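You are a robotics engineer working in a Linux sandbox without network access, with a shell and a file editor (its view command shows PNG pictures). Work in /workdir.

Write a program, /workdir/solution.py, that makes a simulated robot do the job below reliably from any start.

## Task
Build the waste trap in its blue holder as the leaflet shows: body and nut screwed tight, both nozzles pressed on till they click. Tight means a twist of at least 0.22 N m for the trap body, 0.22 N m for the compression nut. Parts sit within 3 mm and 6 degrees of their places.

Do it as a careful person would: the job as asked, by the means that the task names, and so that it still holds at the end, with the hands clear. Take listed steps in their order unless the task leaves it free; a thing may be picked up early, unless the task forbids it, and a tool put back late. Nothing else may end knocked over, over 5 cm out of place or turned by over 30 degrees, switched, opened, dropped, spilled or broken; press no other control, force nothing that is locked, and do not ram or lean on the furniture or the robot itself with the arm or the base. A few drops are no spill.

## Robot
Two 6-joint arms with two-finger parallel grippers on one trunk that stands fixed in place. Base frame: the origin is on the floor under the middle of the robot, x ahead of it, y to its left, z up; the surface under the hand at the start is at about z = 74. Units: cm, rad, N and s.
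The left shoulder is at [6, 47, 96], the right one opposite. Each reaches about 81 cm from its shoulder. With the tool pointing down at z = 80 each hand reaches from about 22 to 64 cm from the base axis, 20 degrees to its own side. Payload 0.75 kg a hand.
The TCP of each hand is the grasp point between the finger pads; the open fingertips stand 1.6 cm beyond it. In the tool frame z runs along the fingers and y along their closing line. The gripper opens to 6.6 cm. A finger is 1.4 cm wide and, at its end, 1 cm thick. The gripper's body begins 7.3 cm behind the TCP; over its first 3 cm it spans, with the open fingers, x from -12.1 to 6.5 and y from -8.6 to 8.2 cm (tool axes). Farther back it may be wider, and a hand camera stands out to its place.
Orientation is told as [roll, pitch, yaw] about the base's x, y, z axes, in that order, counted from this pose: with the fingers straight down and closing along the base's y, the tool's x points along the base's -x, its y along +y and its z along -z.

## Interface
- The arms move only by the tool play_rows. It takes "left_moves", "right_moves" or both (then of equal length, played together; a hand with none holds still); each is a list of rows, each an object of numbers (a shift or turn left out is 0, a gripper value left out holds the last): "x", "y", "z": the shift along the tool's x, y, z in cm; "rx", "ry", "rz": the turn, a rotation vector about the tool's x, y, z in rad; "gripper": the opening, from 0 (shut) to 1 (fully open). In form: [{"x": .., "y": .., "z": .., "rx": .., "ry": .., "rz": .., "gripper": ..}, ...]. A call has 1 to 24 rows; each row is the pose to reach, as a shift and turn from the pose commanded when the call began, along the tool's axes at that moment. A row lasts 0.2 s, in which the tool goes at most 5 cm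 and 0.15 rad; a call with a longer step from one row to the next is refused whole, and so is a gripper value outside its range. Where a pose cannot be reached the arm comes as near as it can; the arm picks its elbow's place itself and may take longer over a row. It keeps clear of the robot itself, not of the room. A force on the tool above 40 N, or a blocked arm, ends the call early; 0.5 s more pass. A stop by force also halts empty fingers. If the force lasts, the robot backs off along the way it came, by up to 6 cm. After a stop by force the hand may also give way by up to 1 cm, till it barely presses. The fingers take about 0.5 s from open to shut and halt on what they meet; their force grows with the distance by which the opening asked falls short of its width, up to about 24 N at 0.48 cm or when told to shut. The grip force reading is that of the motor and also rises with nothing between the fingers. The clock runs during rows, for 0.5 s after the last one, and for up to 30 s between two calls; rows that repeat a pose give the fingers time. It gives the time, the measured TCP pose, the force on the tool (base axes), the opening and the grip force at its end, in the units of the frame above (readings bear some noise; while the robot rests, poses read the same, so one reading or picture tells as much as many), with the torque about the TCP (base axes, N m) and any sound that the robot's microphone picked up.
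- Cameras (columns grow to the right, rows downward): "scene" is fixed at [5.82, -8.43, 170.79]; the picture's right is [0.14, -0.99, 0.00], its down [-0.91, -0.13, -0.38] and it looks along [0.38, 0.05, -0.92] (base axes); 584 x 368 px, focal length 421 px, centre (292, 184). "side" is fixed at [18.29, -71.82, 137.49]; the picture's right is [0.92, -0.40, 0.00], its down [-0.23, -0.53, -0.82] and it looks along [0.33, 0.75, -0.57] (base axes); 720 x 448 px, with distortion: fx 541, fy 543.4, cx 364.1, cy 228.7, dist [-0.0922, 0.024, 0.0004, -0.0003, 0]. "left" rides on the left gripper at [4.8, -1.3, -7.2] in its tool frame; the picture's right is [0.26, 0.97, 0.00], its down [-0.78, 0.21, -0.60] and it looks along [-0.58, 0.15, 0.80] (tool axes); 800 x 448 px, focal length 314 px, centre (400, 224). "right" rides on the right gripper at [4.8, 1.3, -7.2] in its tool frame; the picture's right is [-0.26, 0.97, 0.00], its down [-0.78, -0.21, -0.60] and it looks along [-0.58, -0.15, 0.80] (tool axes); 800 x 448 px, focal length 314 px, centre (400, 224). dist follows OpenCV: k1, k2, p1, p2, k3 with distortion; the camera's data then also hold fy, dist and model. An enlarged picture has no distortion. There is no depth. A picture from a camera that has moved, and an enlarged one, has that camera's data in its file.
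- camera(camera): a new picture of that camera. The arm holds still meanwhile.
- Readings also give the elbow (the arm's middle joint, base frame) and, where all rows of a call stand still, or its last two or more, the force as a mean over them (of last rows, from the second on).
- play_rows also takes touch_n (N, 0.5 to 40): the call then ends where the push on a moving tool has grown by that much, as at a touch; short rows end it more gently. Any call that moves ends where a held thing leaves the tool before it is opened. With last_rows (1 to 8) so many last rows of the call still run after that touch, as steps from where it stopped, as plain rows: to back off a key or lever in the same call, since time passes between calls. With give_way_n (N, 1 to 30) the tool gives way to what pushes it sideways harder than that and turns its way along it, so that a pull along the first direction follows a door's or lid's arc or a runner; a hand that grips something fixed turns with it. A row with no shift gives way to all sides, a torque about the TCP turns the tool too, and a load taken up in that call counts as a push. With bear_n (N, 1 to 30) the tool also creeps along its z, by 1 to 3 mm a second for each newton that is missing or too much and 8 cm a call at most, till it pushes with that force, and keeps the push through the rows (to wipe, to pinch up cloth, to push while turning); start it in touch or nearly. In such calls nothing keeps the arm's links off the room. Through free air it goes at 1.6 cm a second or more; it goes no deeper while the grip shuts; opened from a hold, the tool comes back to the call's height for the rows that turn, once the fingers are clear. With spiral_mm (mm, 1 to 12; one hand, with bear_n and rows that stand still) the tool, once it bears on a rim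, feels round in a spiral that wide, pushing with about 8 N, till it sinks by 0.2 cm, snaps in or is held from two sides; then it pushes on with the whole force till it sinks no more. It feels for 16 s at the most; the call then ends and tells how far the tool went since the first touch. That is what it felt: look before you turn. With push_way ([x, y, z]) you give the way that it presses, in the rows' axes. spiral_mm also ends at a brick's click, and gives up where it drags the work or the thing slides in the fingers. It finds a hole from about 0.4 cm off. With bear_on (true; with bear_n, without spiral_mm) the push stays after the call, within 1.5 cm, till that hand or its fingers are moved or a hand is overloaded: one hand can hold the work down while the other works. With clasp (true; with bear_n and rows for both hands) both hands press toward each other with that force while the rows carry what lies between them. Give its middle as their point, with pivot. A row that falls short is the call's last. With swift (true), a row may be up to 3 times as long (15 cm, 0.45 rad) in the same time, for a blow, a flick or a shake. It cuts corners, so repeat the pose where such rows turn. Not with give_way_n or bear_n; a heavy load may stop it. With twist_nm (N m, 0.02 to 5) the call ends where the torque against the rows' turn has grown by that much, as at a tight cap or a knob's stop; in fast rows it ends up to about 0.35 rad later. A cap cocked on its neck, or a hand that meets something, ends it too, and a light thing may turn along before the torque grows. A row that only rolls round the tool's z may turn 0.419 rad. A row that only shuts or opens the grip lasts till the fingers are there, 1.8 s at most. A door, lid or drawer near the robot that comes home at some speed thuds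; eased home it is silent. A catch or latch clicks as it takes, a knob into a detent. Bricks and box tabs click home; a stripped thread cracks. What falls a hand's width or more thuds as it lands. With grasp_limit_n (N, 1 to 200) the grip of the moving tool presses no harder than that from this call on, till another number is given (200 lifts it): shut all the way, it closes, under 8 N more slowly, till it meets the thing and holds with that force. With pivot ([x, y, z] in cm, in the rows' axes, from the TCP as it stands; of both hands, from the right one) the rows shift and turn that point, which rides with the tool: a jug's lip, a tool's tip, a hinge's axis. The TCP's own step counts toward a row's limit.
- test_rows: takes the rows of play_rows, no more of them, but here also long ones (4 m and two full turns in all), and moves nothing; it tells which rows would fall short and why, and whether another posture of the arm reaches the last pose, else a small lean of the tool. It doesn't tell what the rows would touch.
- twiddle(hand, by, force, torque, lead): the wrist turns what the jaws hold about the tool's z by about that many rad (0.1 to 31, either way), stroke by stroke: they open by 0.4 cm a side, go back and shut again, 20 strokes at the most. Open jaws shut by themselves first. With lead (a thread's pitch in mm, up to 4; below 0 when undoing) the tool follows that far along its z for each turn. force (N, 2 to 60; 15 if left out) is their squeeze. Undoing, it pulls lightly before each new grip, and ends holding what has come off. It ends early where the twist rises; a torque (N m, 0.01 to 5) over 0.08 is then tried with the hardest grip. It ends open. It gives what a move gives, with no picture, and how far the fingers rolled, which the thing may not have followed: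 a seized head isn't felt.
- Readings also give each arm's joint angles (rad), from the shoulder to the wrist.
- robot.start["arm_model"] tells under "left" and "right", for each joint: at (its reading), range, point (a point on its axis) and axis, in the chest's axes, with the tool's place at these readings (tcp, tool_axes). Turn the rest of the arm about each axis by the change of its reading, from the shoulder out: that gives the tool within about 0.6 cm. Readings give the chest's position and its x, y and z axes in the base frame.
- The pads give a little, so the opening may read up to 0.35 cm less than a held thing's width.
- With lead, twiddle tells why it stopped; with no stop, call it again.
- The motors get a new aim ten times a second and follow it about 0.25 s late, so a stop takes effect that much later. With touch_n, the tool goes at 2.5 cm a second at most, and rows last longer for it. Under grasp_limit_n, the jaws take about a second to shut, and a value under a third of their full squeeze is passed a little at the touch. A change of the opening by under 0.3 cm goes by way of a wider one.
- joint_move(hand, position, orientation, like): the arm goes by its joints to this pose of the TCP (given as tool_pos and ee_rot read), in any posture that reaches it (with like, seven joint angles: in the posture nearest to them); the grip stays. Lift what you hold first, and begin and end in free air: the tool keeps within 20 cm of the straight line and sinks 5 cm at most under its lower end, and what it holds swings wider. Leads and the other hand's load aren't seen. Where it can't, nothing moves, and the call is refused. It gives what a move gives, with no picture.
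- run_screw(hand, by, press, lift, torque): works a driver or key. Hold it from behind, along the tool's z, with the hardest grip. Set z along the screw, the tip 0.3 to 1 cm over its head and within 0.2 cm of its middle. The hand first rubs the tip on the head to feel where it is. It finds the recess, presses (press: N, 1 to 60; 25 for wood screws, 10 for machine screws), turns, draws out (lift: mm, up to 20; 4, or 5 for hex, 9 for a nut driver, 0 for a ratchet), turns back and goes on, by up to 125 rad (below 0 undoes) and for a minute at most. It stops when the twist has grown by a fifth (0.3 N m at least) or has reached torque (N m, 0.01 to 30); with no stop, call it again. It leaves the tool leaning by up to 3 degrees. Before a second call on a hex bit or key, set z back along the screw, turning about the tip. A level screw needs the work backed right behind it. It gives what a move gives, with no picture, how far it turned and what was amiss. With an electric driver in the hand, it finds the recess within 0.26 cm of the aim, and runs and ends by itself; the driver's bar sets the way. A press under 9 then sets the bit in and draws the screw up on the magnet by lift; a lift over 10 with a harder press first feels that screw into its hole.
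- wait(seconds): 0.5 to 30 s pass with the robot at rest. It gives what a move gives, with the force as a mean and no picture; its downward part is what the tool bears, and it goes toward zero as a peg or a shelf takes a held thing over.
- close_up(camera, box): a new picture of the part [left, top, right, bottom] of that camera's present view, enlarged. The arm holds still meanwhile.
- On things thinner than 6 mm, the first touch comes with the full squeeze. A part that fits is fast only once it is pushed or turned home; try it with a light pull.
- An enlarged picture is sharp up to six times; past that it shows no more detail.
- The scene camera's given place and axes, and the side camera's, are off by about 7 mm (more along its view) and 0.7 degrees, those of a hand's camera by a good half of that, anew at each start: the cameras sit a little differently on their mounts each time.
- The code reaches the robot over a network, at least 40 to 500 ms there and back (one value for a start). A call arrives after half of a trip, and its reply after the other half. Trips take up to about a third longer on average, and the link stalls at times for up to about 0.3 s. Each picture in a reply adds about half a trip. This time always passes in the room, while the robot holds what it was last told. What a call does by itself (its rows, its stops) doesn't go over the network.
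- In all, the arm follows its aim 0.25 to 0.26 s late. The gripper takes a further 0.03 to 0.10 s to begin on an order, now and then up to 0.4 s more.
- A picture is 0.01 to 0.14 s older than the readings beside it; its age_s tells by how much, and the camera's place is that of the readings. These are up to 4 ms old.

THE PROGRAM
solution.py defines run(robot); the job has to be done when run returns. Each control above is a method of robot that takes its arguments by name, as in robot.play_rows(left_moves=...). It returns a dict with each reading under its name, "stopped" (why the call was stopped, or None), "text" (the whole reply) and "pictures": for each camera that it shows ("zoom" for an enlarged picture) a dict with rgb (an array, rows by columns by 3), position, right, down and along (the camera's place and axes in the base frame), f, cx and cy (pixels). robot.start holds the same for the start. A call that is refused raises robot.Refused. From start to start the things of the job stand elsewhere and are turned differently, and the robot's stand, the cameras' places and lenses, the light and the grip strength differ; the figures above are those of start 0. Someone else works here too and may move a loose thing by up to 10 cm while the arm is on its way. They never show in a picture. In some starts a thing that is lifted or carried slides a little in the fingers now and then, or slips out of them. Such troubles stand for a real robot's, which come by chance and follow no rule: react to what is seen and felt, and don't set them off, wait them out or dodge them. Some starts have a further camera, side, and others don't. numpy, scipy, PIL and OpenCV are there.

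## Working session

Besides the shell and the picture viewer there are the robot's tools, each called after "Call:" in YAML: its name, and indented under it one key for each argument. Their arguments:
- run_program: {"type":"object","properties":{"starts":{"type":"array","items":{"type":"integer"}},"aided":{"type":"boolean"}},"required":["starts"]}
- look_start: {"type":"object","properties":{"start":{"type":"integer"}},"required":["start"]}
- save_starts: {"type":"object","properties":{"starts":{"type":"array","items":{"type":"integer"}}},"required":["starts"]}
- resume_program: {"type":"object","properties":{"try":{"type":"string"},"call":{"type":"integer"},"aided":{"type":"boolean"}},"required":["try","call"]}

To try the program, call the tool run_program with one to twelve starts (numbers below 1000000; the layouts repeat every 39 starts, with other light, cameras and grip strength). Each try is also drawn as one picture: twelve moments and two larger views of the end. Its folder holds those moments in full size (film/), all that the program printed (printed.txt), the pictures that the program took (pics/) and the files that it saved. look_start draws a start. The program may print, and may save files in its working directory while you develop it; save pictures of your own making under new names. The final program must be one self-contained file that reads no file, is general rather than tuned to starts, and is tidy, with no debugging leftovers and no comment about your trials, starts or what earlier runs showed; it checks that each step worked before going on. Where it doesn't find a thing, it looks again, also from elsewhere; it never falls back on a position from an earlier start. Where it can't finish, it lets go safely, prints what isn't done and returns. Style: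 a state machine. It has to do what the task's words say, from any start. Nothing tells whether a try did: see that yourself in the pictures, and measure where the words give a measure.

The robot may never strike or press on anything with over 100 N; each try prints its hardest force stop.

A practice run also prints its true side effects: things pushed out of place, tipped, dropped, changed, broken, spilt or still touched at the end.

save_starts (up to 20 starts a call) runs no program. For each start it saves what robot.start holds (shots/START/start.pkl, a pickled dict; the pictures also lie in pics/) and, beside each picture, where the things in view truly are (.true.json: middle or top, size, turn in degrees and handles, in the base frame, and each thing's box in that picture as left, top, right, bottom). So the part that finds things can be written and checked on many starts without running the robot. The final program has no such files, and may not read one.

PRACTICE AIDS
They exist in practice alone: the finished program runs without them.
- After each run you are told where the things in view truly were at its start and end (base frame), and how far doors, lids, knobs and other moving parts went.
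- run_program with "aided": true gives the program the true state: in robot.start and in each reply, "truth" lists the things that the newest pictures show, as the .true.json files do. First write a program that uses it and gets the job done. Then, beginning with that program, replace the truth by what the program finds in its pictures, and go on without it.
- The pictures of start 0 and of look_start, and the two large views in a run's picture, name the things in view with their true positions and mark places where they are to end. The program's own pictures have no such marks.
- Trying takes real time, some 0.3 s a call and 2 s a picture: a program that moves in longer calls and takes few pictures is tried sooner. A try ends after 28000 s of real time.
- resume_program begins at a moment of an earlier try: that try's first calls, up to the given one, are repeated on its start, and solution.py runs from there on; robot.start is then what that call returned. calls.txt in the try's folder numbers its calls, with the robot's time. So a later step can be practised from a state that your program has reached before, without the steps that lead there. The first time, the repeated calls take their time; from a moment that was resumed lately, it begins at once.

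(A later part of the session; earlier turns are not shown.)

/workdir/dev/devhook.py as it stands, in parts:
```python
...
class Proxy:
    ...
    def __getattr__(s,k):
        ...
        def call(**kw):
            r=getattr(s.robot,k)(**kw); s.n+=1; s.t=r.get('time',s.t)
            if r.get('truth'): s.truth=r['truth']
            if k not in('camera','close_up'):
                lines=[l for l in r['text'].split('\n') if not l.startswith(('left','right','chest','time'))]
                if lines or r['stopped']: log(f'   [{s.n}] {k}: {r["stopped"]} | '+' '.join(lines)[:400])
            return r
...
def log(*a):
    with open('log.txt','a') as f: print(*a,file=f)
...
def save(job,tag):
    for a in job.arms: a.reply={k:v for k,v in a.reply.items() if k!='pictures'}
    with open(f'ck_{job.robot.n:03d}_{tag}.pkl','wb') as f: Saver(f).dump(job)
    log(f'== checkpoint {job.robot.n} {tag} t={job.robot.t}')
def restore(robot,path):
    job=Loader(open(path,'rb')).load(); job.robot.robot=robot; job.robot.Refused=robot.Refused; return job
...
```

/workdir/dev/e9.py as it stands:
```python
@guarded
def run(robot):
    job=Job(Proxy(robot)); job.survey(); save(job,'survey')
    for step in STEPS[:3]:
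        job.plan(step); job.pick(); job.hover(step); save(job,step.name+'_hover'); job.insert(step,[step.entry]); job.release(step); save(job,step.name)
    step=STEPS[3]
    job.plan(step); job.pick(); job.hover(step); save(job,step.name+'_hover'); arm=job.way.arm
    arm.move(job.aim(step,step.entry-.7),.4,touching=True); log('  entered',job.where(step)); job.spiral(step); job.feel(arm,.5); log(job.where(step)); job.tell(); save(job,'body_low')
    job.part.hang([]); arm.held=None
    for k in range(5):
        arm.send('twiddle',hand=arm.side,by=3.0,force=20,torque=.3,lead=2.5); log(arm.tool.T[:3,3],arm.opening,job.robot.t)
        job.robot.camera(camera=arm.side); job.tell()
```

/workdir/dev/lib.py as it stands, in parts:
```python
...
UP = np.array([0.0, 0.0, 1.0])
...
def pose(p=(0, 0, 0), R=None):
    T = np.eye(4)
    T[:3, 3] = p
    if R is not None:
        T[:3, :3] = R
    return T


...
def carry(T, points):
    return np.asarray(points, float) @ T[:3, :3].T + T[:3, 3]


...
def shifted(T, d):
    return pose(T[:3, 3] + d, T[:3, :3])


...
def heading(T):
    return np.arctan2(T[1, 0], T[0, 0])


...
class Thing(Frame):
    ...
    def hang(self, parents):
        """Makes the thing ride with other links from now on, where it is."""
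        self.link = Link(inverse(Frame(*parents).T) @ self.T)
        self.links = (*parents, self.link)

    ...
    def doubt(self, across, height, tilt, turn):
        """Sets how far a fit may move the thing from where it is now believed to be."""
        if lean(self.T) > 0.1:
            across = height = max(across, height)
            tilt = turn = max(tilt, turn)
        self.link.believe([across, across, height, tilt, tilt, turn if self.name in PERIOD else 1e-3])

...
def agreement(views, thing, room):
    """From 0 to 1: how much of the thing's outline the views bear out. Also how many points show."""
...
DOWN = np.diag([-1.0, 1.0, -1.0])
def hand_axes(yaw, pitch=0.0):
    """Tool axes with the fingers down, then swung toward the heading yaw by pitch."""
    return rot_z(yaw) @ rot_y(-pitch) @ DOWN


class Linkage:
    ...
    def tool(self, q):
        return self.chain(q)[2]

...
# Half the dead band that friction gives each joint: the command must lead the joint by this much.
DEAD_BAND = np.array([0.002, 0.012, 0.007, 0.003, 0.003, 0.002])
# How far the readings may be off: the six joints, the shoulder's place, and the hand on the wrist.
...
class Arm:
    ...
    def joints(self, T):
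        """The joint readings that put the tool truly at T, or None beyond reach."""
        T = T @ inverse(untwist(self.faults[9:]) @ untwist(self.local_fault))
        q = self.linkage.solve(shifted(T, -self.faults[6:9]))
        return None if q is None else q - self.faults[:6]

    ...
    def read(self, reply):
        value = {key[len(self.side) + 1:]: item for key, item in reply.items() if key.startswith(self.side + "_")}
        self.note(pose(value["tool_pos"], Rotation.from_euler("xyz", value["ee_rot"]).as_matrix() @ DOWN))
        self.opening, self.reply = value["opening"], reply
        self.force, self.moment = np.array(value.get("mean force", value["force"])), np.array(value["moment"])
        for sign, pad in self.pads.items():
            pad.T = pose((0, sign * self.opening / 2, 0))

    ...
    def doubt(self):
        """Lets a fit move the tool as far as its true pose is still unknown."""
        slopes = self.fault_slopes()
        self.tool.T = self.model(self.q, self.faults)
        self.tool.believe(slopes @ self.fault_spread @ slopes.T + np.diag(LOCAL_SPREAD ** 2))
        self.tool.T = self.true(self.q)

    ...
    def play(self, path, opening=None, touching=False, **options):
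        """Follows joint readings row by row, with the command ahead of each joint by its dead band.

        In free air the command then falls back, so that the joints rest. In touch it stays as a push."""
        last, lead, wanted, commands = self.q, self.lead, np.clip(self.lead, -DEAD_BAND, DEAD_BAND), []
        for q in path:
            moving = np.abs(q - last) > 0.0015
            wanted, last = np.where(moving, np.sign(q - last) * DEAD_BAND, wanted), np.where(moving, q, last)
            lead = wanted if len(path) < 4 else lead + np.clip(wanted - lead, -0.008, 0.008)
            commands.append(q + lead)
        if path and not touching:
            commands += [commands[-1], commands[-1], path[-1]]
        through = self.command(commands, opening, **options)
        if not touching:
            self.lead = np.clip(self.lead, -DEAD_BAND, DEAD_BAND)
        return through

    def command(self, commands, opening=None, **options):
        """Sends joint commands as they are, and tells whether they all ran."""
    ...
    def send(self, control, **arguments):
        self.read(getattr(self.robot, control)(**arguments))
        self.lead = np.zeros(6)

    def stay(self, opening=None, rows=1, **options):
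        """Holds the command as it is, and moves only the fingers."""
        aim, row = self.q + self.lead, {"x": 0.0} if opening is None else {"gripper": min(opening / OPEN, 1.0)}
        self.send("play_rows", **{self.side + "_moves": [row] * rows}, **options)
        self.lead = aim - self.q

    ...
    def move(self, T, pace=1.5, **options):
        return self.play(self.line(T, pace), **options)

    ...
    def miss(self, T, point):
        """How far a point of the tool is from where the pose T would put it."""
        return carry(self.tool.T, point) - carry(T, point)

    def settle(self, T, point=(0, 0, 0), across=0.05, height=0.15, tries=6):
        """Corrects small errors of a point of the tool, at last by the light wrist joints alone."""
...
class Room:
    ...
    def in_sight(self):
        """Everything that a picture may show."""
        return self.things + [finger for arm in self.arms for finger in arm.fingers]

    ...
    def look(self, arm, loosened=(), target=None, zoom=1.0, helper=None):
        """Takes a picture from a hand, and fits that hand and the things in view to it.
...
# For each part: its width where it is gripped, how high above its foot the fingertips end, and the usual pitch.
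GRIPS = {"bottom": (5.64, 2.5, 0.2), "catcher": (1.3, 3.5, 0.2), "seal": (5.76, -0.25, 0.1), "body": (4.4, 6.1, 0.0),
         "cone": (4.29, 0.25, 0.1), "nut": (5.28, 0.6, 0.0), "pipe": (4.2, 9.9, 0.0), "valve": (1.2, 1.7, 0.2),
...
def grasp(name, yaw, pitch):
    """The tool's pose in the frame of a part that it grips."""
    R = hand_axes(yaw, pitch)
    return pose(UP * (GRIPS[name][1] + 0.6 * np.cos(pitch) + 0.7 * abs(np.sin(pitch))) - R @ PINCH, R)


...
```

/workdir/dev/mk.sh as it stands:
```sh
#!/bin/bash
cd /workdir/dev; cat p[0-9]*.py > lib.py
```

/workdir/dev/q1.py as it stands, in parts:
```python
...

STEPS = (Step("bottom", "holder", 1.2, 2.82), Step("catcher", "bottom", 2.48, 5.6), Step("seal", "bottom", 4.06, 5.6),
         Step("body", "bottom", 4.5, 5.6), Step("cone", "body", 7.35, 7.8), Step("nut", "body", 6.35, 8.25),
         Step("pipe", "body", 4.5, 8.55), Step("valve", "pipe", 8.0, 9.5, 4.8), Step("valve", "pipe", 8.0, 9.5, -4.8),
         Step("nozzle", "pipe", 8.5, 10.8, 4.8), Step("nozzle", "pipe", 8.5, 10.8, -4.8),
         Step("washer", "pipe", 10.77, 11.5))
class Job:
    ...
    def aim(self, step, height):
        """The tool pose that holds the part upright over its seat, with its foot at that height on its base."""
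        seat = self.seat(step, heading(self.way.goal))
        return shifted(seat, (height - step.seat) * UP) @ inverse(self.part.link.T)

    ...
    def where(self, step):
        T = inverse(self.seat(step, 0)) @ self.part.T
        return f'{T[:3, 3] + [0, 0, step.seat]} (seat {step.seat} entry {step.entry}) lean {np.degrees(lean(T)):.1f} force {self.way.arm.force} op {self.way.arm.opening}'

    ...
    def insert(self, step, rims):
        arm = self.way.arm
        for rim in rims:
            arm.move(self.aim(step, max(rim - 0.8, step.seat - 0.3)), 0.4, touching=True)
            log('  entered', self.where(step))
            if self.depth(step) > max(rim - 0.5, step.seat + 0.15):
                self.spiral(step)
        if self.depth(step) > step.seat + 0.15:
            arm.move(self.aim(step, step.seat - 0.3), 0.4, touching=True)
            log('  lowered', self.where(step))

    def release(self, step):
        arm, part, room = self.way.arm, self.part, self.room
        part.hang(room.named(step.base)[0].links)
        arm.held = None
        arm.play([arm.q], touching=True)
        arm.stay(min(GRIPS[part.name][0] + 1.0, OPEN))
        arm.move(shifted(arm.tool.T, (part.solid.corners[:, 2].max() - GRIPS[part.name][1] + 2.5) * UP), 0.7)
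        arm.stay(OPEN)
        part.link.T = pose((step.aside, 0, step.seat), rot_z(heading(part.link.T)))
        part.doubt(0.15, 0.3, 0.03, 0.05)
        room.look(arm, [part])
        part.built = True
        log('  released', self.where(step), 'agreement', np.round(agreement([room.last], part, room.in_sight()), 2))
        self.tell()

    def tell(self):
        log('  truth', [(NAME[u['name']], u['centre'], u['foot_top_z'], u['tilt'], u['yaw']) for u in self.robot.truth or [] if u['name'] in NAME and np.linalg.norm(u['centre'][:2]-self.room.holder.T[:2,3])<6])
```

```bash
cd /workdir; cut -c1-330 runs/016_start19/log.txt | grep -v "  look " | head -60
```

```text
== checkpoint 13 survey t=24.4
bottom left score -0.0 pitch 11.0
  agreement (np.float64(0.5402486325244334), 312)
  above [-0.3   0.09 -0.39]
  down [ 0.08  0.13 -0.42]
  settled [-0.01  0.08 -0.41]
  gripped 5.48 of 5.64 27.1 [-0.03  0.13 -0.36]
  in hand moved [ 0.    0.04 -0.04] [0.  0.3 0.1] opening 5.48 agreement [  0.45 347.  ]
  in hand moved [0. 0. 0.] [-0.   0.1  0. ] opening 5.48 agreement [  0.46 347.  ]
  hover [-0.03 -0.07 -0.36]
  in hand moved [ 0.  0. -0.] [-0.   0.   0.1] opening 5.48 agreement [  0.47 347.  ]
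  settled [-0.1   0.05 -0.7 ]
== checkpoint 35 bottom_hover t=74.5
  entered [ 0.2  -0.01  1.93] (seat 1.2 entry 2.82) lean 0.1 force [ 1.6 -0.9  4. ] op 5.48
  lowered [ 0.23 -0.02  1.15] (seat 1.2 entry 2.82) lean 0.2 force [ 3.1 -2.9 11.4] op 5.48
  released [ 0.03 -0.03  1.18] (seat 1.2 entry 2.82) lean 0.2 force [ 2.07 -2.48 -3.1 ] op 6.6 agreement [  0.52 308.  ]
  truth [('bottom', [41.5, 1.0, 78.0], [75.2, 80.8], 0, -92.0)]
== checkpoint 42 bottom t=83.6
catcher left score -0.48 pitch 11.0
  agreement (np.float64(0.4498220228407248), 225)
  above [-0.3   0.22 -0.12]
  down [-0.02  0.01 -0.07]
  settled [-0.02  0.01 -0.07]
  gripped 1.18 of 1.3 27.0 [-0.01 -0.03 -0.05]
  in hand moved [-0.07  0.03 -0.08] [-0.3 -0.4  1. ] opening 1.18 agreement [  0.39 229.  ]
  in hand moved [ 0.01 -0.   -0.02] [ 0.   0.1 -0.1] opening 1.18 agreement [  0.37 231.  ]
  hover [-0.04  0.14 -0.21]
  in hand moved [-0.  0. -0.] [ 0.   0.1 -0. ] opening 1.18 agreement [  0.37 233.  ]
  settled [ 0.    0.05 -0.15]
== checkpoint 58 catcher_hover t=120.8
  entered [ 0.04 -0.05  4.62] (seat 2.48 entry 5.6) lean 0.1 force [ 1.  -1.6  3.4] op 1.18
  lowered [ 0.07 -0.14  2.14] (seat 2.48 entry 5.6) lean 0.0 force [ 1.4 -1.9  6.3] op 1.18
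  released [ 0.01 -0.01  2.51] (seat 2.48 entry 5.6) lean 0.2 force [-2.71  3.15 -3.83] op 6.57 agreement [  0.01 198.  ]
  truth [('bottom', [44.1, 2.4, 79.6], [76.7, 82.5], 2, -89.0), ('catcher', [43.9, 2.3, 81.5], [78.8, 84.2], 4, -132.0)]
== checkpoint 65 catcher t=130.7
seal left score -0.7 pitch 20.0
  agreement (np.float64(0.6796132648199585), 136)
  above [-0.11 -0.04 -0.48]
  down [-0.04 -0.   -0.48]
  settled [-0.16  0.11 -0.45]
  gripped 5.67 of 5.76 26.3 [-0.11  0.05 -0.42]
  in hand moved [-0.2   0.02 -0.06] [ 0.8 -2.5 -4.7] opening 5.67 agreement [  0.75 150.  ]
  in hand moved [-0.  0.  0.] [ 0.1 -0.2 -0.5] opening 5.67 agreement [  0.75 150.  ]
  hover [ 0.72 -0.52  2.69]
  in hand moved [ 0. -0.  0.] [ 0.1  0.  -0.2] opening 5.67 agreement [  0.69 150.  ]
   [85] play_rows: stopped in row 4 (left hand): the force on the tool passed its limit at 40 N (the readings are from after the stop); the commanded pose is now the measured one | stops so far: 1, the hardest at 40 N stopped in row 4 (left hand): the force on the tool passed its limit at 40 N (the readings are from after the st
   [86] play_rows: None | stops so far: 1, the hardest at 40 N
   [87] play_rows: None | stops so far: 1, the hardest at 40 N
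  settled [ 0.82 -0.64  2.59]
== checkpoint 87 seal_hover t=171.9
   [88] play_rows: stopped in row 8 (left hand): the force on the tool passed its limit at 40 N (the readings are from after the stop); the commanded pose is now the measured one | stops so far: 2, the hardest at 40 N stopped in row 8 (left hand): the force on the tool passed its limit at 40 N (the readings are from after the st
  entered [ 1.32 -1.    9.11] (seat 4.06 entry 5.6) lean 4.8 force [ 1.3 -1.   1.3] op 5.67
   [89] play_rows: stopped in row 2 (left hand): it sank and bears again, or is held from two sides; the commanded pose is now the measured one | the left tool went since the first touch: [-0.54, 0.06, -6.48] stops so far: 2, the hardest at 40 N stopped in row 2 (left hand): it sank and bears again, or is held from two sides; th
  spiralled [ 1.02 -1.21  2.63] (seat 4.06 entry 5.6) lean 4.3 force [-0.47  1.04  5.41] op 5.67
   [90] play_rows: None | stops so far: 2, the hardest at 40 N
   [91] play_rows: None | stops so far: 2, the hardest at 40 N
   [92] play_rows: None | stops so far: 2, the hardest at 40 N
   [93] play_rows: None | stops so far: 2, the hardest at 40 N
  released [0.07 0.03 4.01] (seat 4.06 entry 5.6) lean 0.1 force [  8.63 -11.21  -3.81] op 6.58 agreement [ 0.13 75.  ]
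  truth [('seal', [42.5, -0.2, 77.0], [76.8, 77.3], 0, -95.0)]
```

View /workdir/runs/016_start19/film.png

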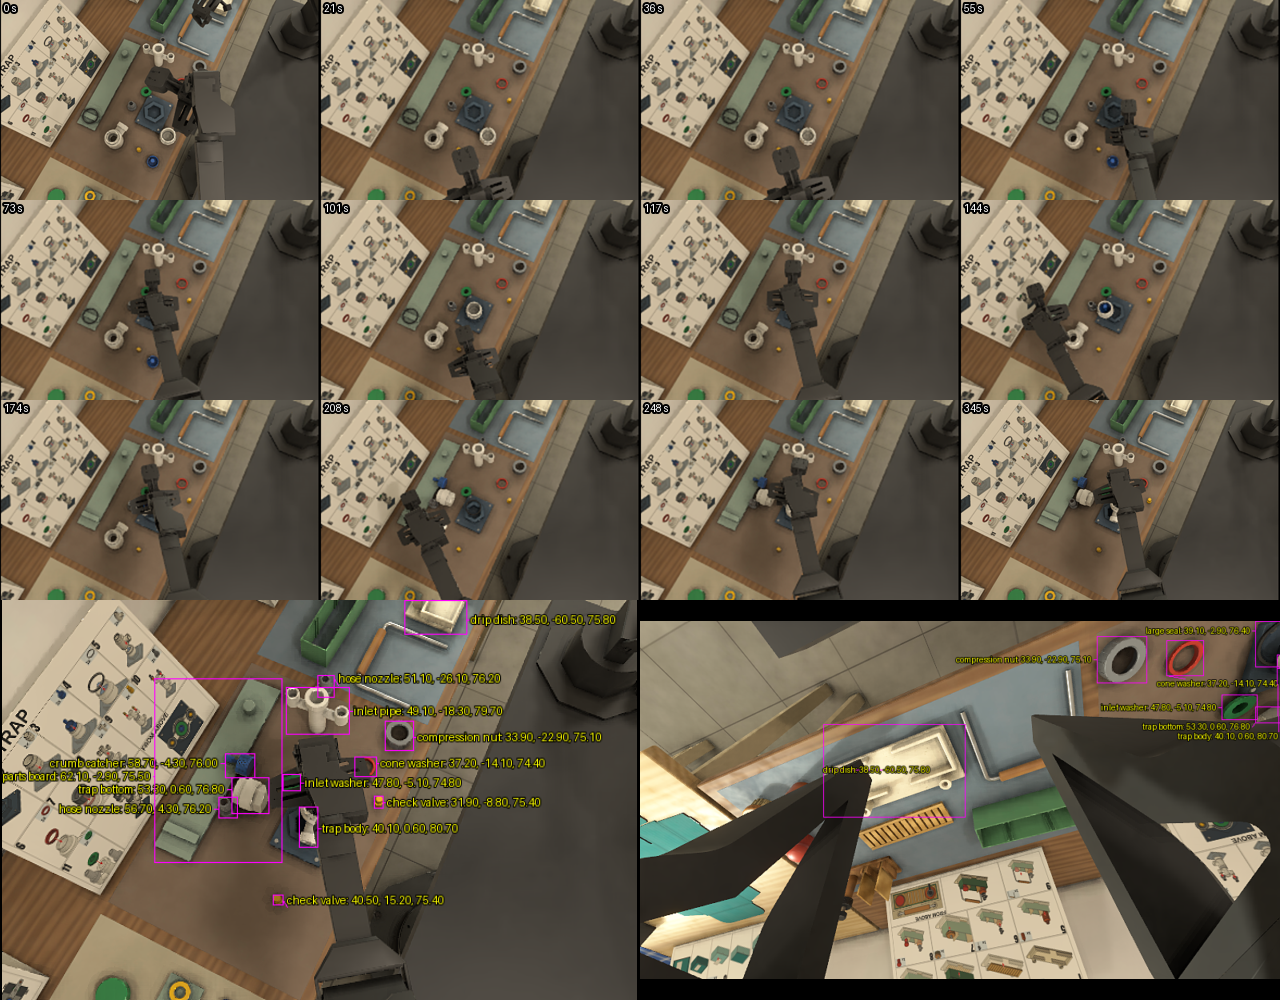

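```bash
cd /workdir/dev; python3 - <<'EOF'
s=open('p7_arm.py').read()
s=s.replace('''            self.lead = np.clip(self.lead, -DEAD_BAND, DEAD_BAND)
        return through''','''            self.lead = np.zeros(6)
        return through''')
s=s.replace("0.002, 0.012, 0.007,","0.002, 0.0135, 0.007,")
open('p7_arm.py','w').write(s)
s=open('p9_plan.py').read()
s=s.replace('"catcher": (1.3, 3.5, 0.2)','"catcher": (1.3, 3.95, 0.1)')
open('p9_plan.py','w').write(s)
s=open('q1.py').read()
s=s.replace('"bottom", 2.48, 5.6','"bottom", 2.1, 5.6').replace('"bottom", 4.06, 5.6','"bottom", 4.0, 5.6').replace("GRIPS[part.name][0] + 1.0","GRIPS[part.name][0] + 0.8")
s=s.replace('''        self.tell()

''','''        self.tell()
        assert agreement([room.last], part, room.in_sight())[0] > .2

''')
s=s.replace("arm.move(self.aim(step, step.seat - 0.3), 0.4, touching=True)","arm.move(self.aim(step, step.seat - 0.1), 0.4, touching=True)").replace("max(rim - 0.8, step.seat - 0.3)","max(rim - 0.8, step.seat - 0.1)")
open('q1.py','w').write(s)
s=open('devhook.py').read()
s=s.replace("not l.startswith(('left','right','chest','time'))","not l.startswith(('left','right','chest','time','stopped','stops so far'))").replace('{r["stopped"]} |','{(r["stopped"] or "").split("; the commanded")[0]} |')
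open('devhook.py','w').write(s)
EOF
sh mk.sh; cat lib.py q1.py devhook.py e9.py > ../solution.py
```

```text
(no output)
```

Call:
run_program:
  starts: [19,3]
  aided: true

```text
start 19: the program ran to its end; ended at 400 s after 127 calls; force stops 0; side effects: none; picture: runs/017_start19/film.png
truly, at the start (base frame, cm): trap bottom middle [33.3, 7.0, 76.8], turned -96.0 degrees; crumb catcher middle [34.3, 16.9, 76.5], turned -114.0 degrees; large seal middle [61.7, 12.1, 75.8], turned -89.0 degrees; cone washer middle [37.2, -14.1, 74.4], turned 104.0 degrees; inlet pipe middle [49.1, -18.3, 79.7], turned -178.0 degrees; check valve middle [40.5, 15.2, 75.4], turned 28.0 degrees; check valve middle [31.9, -8.8, 75.4], turned -96.0 degrees; inlet washer middle [47.8, -5.1, 74.8], turned 146.0 degrees; trap body middle [49.4, 14.4, 77.9], turned -97.0 degrees; compression nut middle [33.9, -22.9, 75.1], turned 18.0 degrees; hose nozzle middle [50.1, 2.2, 76.2], turned -56.0 degrees; hose nozzle middle [51.1, -26.1, 76.2], turned -90.0 degrees; cloth rail middle [39.9, -37.7, 74.7], turned -90.0 degrees; caddy frame middle [55.5, -41.0, 77.0], turned -93.0 degrees; white jet middle [33.7, 34.4, 74.6], turned -90.0 degrees; drip dish middle [38.5, -60.5, 75.8], turned -90.0 degrees
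truly, at the end (base frame, cm): trap bottom middle [41.5, 1.0, 78.0], turned -90.0 degrees; crumb catcher middle [41.5, 1.1, 79.8], turned -136.0 degrees; large seal middle [41.5, 1.0, 79.5], turned -97.0 degrees; cone washer middle [37.2, -14.1, 74.4], turned 104.0 degrees; inlet pipe middle [49.1, -18.3, 79.7], turned -178.0 degrees; check valve middle [40.5, 15.2, 75.4], turned 28.0 degrees; check valve middle [31.9, -8.8, 75.4], turned -96.0 degrees; inlet washer middle [47.8, -5.1, 74.8], turned 146.0 degrees; trap body middle [43.0, 0.8, 84.2], turned -5.0 degrees; compression nut middle [33.9, -22.9, 75.1], turned 18.0 degrees; hose nozzle middle [50.1, 2.2, 76.2], turned -56.0 degrees; hose nozzle middle [51.1, -26.1, 76.2], turned -90.0 degrees; parts board middle [62.1, -2.9, 75.5], turned -89.0 degrees; hub nut middle [40.0, 35.0, 74.9], turned -90.0 degrees; white jet middle [33.7, 34.4, 74.6], turned -90.0 degrees; leaflet middle [78.4, 6.9, 87.3], turned -91.0 degrees

start 3: the program ran to its end; ended at 97 s after 38 calls; force stops 0; side effects: none; picture: runs/017_start3/film.png
truly, at the start (base frame, cm): trap bottom middle [33.7, -4.9, 76.8], turned -118.0 degrees; crumb catcher middle [46.5, 5.5, 76.5], turned 73.0 degrees; large seal middle [58.5, 6.0, 75.8], turned -90.0 degrees; cone washer middle [65.0, -11.6, 74.4], turned -104.0 degrees; inlet pipe middle [60.2, -27.2, 80.5], turned 32.0 degrees; check valve middle [52.5, 4.0, 75.4], turned -174.0 degrees; check valve middle [49.7, -9.4, 75.4], turned 55.0 degrees; inlet washer middle [33.7, 3.8, 74.6], turned 84.0 degrees; trap body middle [35.6, 12.1, 77.9], turned -160.0 degrees; compression nut middle [34.1, -23.3, 75.1], turned -146.0 degrees; hose nozzle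 middle [46.6, -31.0, 76.2], turned 16.0 degrees; hose nozzle middle [43.2, -22.4, 76.2], turned -22.0 degrees; white jet middle [33.7, 24.4, 74.6], turned -90.0 degrees; hub nut middle [40.0, 25.0, 74.9], turned -90.0 degrees; white jet middle [33.7, 29.1, 74.6], turned -90.0 degrees; bearing washer middle [48.0, 25.8, 75.7], turned -90.0 degrees
truly, at the end (base frame, cm): trap bottom middle [41.3, -9.5, 78.7], turned -108.0 degrees; crumb catcher middle [46.5, 5.5, 76.5], turned 73.0 degrees; large seal middle [58.5, 6.0, 75.8], turned -90.0 degrees; cone washer middle [65.0, -11.6, 74.4], turned -104.0 degrees; inlet pipe middle [60.2, -27.2, 80.5], turned 32.0 degrees; check valve middle [52.5, 4.0, 75.4], turned -174.0 degrees; check valve middle [49.7, -9.4, 75.4], turned 55.0 degrees; inlet washer middle [33.7, 3.8, 74.6], turned 84.0 degrees; trap body middle [35.6, 12.1, 77.9], turned -160.0 degrees; compression nut middle [34.1, -23.3, 75.1], turned -146.0 degrees; hose nozzle middle [46.6, -31.0, 76.2], turned 16.0 degrees; hose nozzle middle [43.2, -22.4, 76.2], turned -22.0 degrees; parts board middle [58.5, -9.0, 75.5], turned -90.0 degrees; orange jet middle [33.7, 38.5, 74.8], turned -90.0 degrees; orange jet middle [33.7, 33.8, 74.8], turned -90.0 degrees; hub nut middle [40.0, 25.0, 74.9], turned -90.0 degrees
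```

```bash
cd /workdir; cut -c1-300 runs/017_start19/log.txt | grep -v "  look \|in hand\|agreement (" | tail -62; echo; cut -c1-300 runs/017_start3/log.txt | head -30
```

```text
  entered [0.19 0.   2.45] (seat 1.2 entry 2.82) lean 0.2 force [-2.3  3.3  7.1] op 5.51
   [35] play_rows: stopped in row 2 (left hand): it sank and bears again, or is held from two sides | the left tool went since the first touch: [-0.41, 0.55, -0.68]
  spiralled [-0.11  0.47  1.8 ] (seat 1.2 entry 2.82) lean 2.0 force [ 1.07 -0.95  9.09] op 5.47
  lowered [-0.01  0.31  1.4 ] (seat 1.2 entry 2.82) lean 0.5 force [-13.9  18.4  12.1] op 5.48
  released [-0.01  0.05  1.24] (seat 1.2 entry 2.82) lean 1.8 force [ 5.5  -6.59  0.85] op 6.47 agreement [  0.28 306.  ]
  truth [('bottom', [41.4, 1.2, 78.3], [75.0, 81.6], 8, -90.0)]
== checkpoint 41 bottom t=91.0
catcher left score -0.29 pitch 6.0
  above [-0.21  0.09 -0.13]
  down [ 0.09 -0.22  0.08]
  settled [0.02 0.06 0.07]
  gripped 1.17 of 1.3 26.9 [0.06 0.01 0.07]
  hover [ 0.1  -0.34  0.45]
  settled [ 0.12 -0.22 -0.21]
== checkpoint 60 catcher_hover t=132.9
  entered [-0.01 -0.04  5.08] (seat 2.1 entry 5.6) lean 0.2 force [ 0.8 -1.5  4.8] op 1.17
  lowered [0.04 0.02 2.3 ] (seat 2.1 entry 5.6) lean 0.2 force [ 1.4 -1.8  4. ] op 1.17
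  released [-0.04  0.04  1.98] (seat 2.1 entry 5.6) lean 0.9 force [ 2.5  -3.5  -3.09] op 6.57 agreement [  0.4 136. ]
  truth [('bottom', [41.5, 1.0, 78.0], [75.2, 80.8], 0, -90.0), ('catcher', [41.4, 1.1, 79.8], [77.3, 82.3], 0, -136.0)]
== checkpoint 67 catcher t=142.4
seal left score -0.71 pitch 20.0
  above [-0.19  0.01 -0.24]
  down [ 0.06 -0.29  0.24]
  settled [-0.15  0.06 -0.26]
  gripped 5.64 of 5.76 27.6 [-0.05  0.06 -0.05]
  hover [ 0.14 -0.06  0.06]
  settled [-0.02 -0.03  0.04]
== checkpoint 88 seal_hover t=181.3
  entered [0.08 0.03 4.78] (seat 4.0 entry 5.6) lean 0.3 force [ 0.8 -0.1  4.2] op 5.64
  lowered [ 0.09 -0.04  4.13] (seat 4.0 entry 5.6) lean 0.5 force [ 0.8 -0.3  6.7] op 5.64
  released [ 0.01 -0.06  4.02] (seat 4.0 entry 5.6) lean 0.9 force [ 4.6  -6.32 -1.47] op 6.6 agreement [ 0.68 75.  ]
  truth [('bottom', [41.5, 1.0, 78.0], [75.2, 80.8], 0, -90.0), ('catcher', [41.4, 1.1, 79.8], [77.3, 82.3], 0, -136.0), ('seal', [41.4, 1.0, 79.5], [79.2, 79.7], 0, -95.0)]
== checkpoint 95 seal t=190.3
body left score -0.21 pitch 0.0
  above [-0.12  0.22 -0.01]
  down [ 0.03 -0.11  0.  ]
  settled [ 0.03 -0.11  0.  ]
  gripped 4.31 of 4.4 26.8 [ 0.11 -0.2   0.27]
  hover [-0.31 -0.11 -0.75]
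  settled [ 0.05 -0.14  0.8 ]
== checkpoint 114 body_hover t=230.5
  entered [ 0.26 -0.17  5.24] (seat 4.5 entry 5.6) lean 0.8 force [  9.2 -11.2  12.6] op 4.31
   [116] play_rows:  | the left tool went since the first touch: [0.17, -0.28, 0.02]
  spiralled [ 0.37 -0.36  5.24] (seat 4.5 entry 5.6) lean 0.1 force [-0.96  1.93  9.16] op 4.31
[ 0.12 -0.1   5.3 ] (seat 4.5 entry 5.6) lean 1.2 force [-0.96  1.93  9.16] op 4.31
  truth [('bottom', [41.5, 0.9, 78.0], [75.2, 80.9], 1, -90.0), ('catcher', [41.5, 0.9, 79.8], [77.3, 82.4], 1, -136.0), ('seal', [41.5, 0.9, 79.5], [79.2, 79.8], 1, -96.0), ('body', [40.2, 0.2, 84.4], [80.4, 88.3], 1, -156.0)]
== checkpoint 117 body_low t=249.2
   [118] twiddle: the arm has no room for the strokes | fingers rolled: 2.025 strokes: 5
[42.78  0.25 88.31] 4.26 279.9
  truth [('bottom', [41.5, 1.0, 78.0], [75.2, 80.8], 0, -90.0), ('catcher', [41.4, 1.0, 79.8], [77.3, 82.3], 0, -136.0), ('seal', [41.4, 0.9, 79.5], [79.2, 79.7], 0, -96.0), ('body', [41.6, 2.5, 84.3], [80.3, 88.2], 0, 86.0)]
   [120] twiddle: the arm has no room for the strokes | fingers rolled: 0.995 strokes: 4
[42.02  0.74 84.79] 5.75 316.0
  truth [('bottom', [41.5, 1.0, 78.1], [75.2, 80.9], 1, -92.0), ('catcher', [41.5, 1.0, 79.9], [77.3, 82.4], 1, -138.0), ('seal', [41.5, 1.0, 79.5], [79.2, 79.8], 1, -98.0), ('body', [43.2, 0.8, 84.2], [80.2, 88.2], 1, -5.0)]
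   [122] twiddle: the force on the tool changed by as much as was asked | fingers rolled: 0.0 strokes: 0
[41.76  0.44 87.21] 6.62 339.3
  truth [('bottom', [41.5, 1.0, 78.0], [75.2, 80.8], 0, -92.0), ('catcher', [41.4, 1.0, 79.8], [77.3, 82.3], 0, -138.0), ('seal', [41.5, 1.0, 79.5], [79.2, 79.7], 0, -99.0), ('body', [43.1, 0.9, 84.2], [80.3, 88.1], 0, -6.0)]
   [124] twiddle: the force on the tool changed by as much as was asked | fingers rolled: 0.017 strokes: 1
[41.57  0.82 86.02] 6.62 375.0
  truth [('bottom', [41.5, 1.0, 78.0], [75.2, 80.8], 0, -91.0), ('catcher', [41.5, 1.1, 79.8], [77.3, 82.3], 0, -137.0), ('seal', [41.5, 1.0, 79.5], [79.2, 79.7], 0, -97.0), ('body', [43.0, 0.8, 84.2], [80.3, 88.1], 0, -5.0)]
   [126] twiddle: the force on the tool changed by as much as was asked | fingers rolled: 0.0 strokes: 0
[41.39  0.68 87.46] 6.62 399.9
  truth [('bottom', [41.5, 1.0, 78.0], [75.2, 80.8], 0, -90.0), ('catcher', [41.5, 1.1, 79.8], [77.3, 82.3], 0, -136.0), ('seal', [41.5, 1.0, 79.5], [79.2, 79.7], 0, -97.0), ('body', [43.0, 0.8, 84.2], [80.3, 88.1], 0, -5.0)]

== checkpoint 11 survey t=23.5
bottom right score -0.0 pitch 11.0
  look 14 right tool moved [-0.11  0.2  -0.14] [-0.1  0.2 -0.1]  2.6s
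  agreement (np.float64(0.5058336190269452), 314)
  look 16 right tool moved [ 0.02  0.01 -0.01] [-0.  0. -0.]  0.8s
  above [ 0.03 -0.13 -0.04]
  down [-0.06  0.06  0.  ]
  settled [-0.06  0.06  0.  ]
  look 18 right tool moved [0.01 0.05 0.03] [ 0. -0.  0.]  0.9s
  gripped 5.5 of 5.64 33.0 [-0.19  0.09  0.01]
  look 21 right tool moved [-0.01 -0.03 -0.02] [0. 0. 0.] bottom[ 0.06 -0.11  0.02] 0.9s
  in hand moved [ 0.1  -0.02 -0.04] [0.1 0.2 0.1] opening 5.5 agreement [  0.39 361.  ]
  look 24 right tool moved [ 0.07 -0.09  0.08] [ 0.1  0.  -0.1] bottom[ 0.16 -0.09 -0.09] 0.8s
  in hand moved [ 0. -0.  0.] [0.  0.1 0. ] opening 5.5 agreement [  0.45 361.  ]
  hover [-0.09  0.09  0.05]
  look 26 right tool moved [-0.04 -0.01  0.01] [-0. -0. -0.]  0.9s
  in hand moved [-0.  0. -0.] [ 0. -0.  0.] opening 5.5 agreement [  0.46 361.  ]
  settled [ 0.01 -0.06  0.08]
== checkpoint 30 bottom_hover t=70.2
  entered [0.06 0.09 2.67] (seat 1.2 entry 2.82) lean 0.4 force [-4.  -4.2 19.5] op 5.5
   [32] play_rows:  | the right tool went since the first touch: [0.2, 0.34, -0.01]
  spiralled [0.31 0.5  2.66] (seat 1.2 entry 2.82) lean 1.8 force [-0.03  0.78  9.27] op 5.5
  lowered [0.63 0.91 2.61] (seat 1.2 entry 2.82) lean 1.7 force [-12.2 -10.7  26.1] op 5.5
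  look 38 right tool moved [-0.   -0.    0.01] [0. 0. 0.] bottom[ 0.03 -0.03 -0.36] 0.8s
  released [ 0.03 -0.03  0.84] (seat 1.2 entry 2.82) lean 0.5 force [ 2.09  2.82 -1.96] op 6.41 agreement [  0.13 310.  ]
  truth [('bottom', [41.3, -9.5, 78.7], [74.6, 82.9], 51, -108.0)]
Traceback (most recent call last):
  File "solution.py", line 1504, in run
    try: f(robot)
         ~^^^^^^^
```

```bash
cd /workdir/dev; python3 - <<'EOF'
s=open('p7_arm.py').read()
s=s.replace('''        through = self.command(commands, opening, **options)
        if not touching:
            self.lead = np.zeros(6)
''','''        before, through = self.q, self.command(commands, opening, **options)
        if not touching:
            self.lead = np.where(np.abs(self.q - before) > 0.002, 0.6, 0.0) * self.lead
''')
open('p7_arm.py','w').write(s)
EOF
cat > e11.py <<'EOF'
@guarded
def run(robot):
    job=restore(robot,'/workdir/runs/017_start19/ck_114_body_hover.pkl'); step=STEPS[3]; arm=job.way.arm; s=arm.side; part=job.part
    def st(tag): log(tag,job.where(step),'lead',arm.lead*1e3,'M',arm.moment,'q6',round(arm.q[5],3))
    arm.move(job.aim(step,step.entry-.6),.4,touching=True); st('entered')
    sg=-arm.linkage.sense
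    def turn(by,n,**kw):
        T=arm.tool.T; c=arm.q+arm.lead; goal=arm.joints(shifted(T,-UP*.3*by/6.28))-arm.q; goal[5]=sg*by
        return arm.command([c+goal*k/n for k in range(1,n+1)],**kw)
    tight=False
    for stroke in range(5):
        while sg*arm.q[5]<1.8:
            if not turn(1.,5,twist_nm=.12): tight=True; st('  stop'); break
            st('  turned')
        job.robot.camera(camera=s); job.tell()
        if tight: break
        arm.play([arm.q],touching=True); arm.stay(5.6); part.hang([]); arm.held=None
        hold=grasp('body',0,0); 
        back=arm.q.copy(); back[5]=-sg*2.3; arm.play([arm.q+(back-arm.q)*k/12 for k in range(1,13)])
        part.doubt(.15,.15,.02,.3); job.room.look(arm,[part]); st(' back')
        T=pose(carry(part.T,(0,0,7.7)),hand_axes(heading(arm.tool.T@pose(R=DOWN))))
        arm.settle(T,(0,0,0),.1,.25,3); log('  miss',arm.miss(T,(0,0,0)))
        arm.stay(0.); part.hang([arm.tool]); arm.held=part
        arm.move(shifted(arm.tool.T,-.25*UP),touching=True); st(' gripped')
    save(job,'body_snug')
    for k in range(6):
        turn(.03,1); arm.stay(rows=3); st('  more')
        if abs(arm.moment[2])>.4: break
    job.robot.camera(camera=s); job.tell()
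EOF
sh mk.sh; cat lib.py q1.py devhook.py e11.py > ../solution.py
```

```text
(no output)
```

Call:
resume_program:
  try: "runs/017_start19"
  call: 114
  aided: true

```text
start 19: the program ran to its end; ended at 237 s after 5 calls; force stops 0; side effects: none; picture: runs/018_start19/film.png
truly, at the start (base frame, cm): trap bottom middle [33.3, 7.0, 76.8], turned -96.0 degrees; crumb catcher middle [34.3, 16.9, 76.5], turned -114.0 degrees; large seal middle [61.7, 12.1, 75.8], turned -89.0 degrees; cone washer middle [37.2, -14.1, 74.4], turned 104.0 degrees; inlet pipe middle [49.1, -18.3, 79.7], turned -178.0 degrees; check valve middle [40.5, 15.2, 75.4], turned 28.0 degrees; check valve middle [31.9, -8.8, 75.4], turned -96.0 degrees; inlet washer middle [47.8, -5.1, 74.8], turned 146.0 degrees; trap body middle [49.4, 14.4, 77.9], turned -97.0 degrees; compression nut middle [33.9, -22.9, 75.1], turned 18.0 degrees; hose nozzle middle [50.1, 2.2, 76.2], turned -56.0 degrees; hose nozzle middle [51.1, -26.1, 76.2], turned -90.0 degrees; cloth rail middle [39.9, -37.7, 74.7], turned -90.0 degrees; caddy frame middle [55.5, -41.0, 77.0], turned -93.0 degrees; white jet middle [33.7, 34.4, 74.6], turned -90.0 degrees; drip dish middle [38.5, -60.5, 75.8], turned -90.0 degrees
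truly, at the end (base frame, cm): trap bottom middle [41.9, 1.2, 78.6], turned -90.0 degrees; crumb catcher middle [35.1, 17.3, 76.5], turned -113.0 degrees; large seal middle [60.2, 11.7, 75.4], turned -86.0 degrees; cone washer middle [37.2, -14.1, 74.4], turned 104.0 degrees; inlet pipe middle [49.1, -18.3, 79.7], turned -178.0 degrees; check valve middle [40.5, 15.2, 75.4], turned 28.0 degrees; check valve middle [31.9, -8.8, 75.4], turned -96.0 degrees; inlet washer middle [47.8, -5.1, 74.8], turned 146.0 degrees; trap body middle [49.4, 14.4, 77.9], turned -97.0 degrees; compression nut middle [33.9, -22.9, 75.1], turned 18.0 degrees; hose nozzle middle [50.1, 2.2, 76.2], turned -56.0 degrees; hose nozzle middle [51.1, -26.1, 76.2], turned -90.0 degrees; parts board middle [62.0, -2.9, 75.5], turned -89.0 degrees; hub nut middle [40.0, 35.0, 74.9], turned -90.0 degrees; white jet middle [33.7, 34.4, 74.6], turned -90.0 degrees; bearing washer middle [48.0, 35.8, 75.7], turned -90.0 degrees
```

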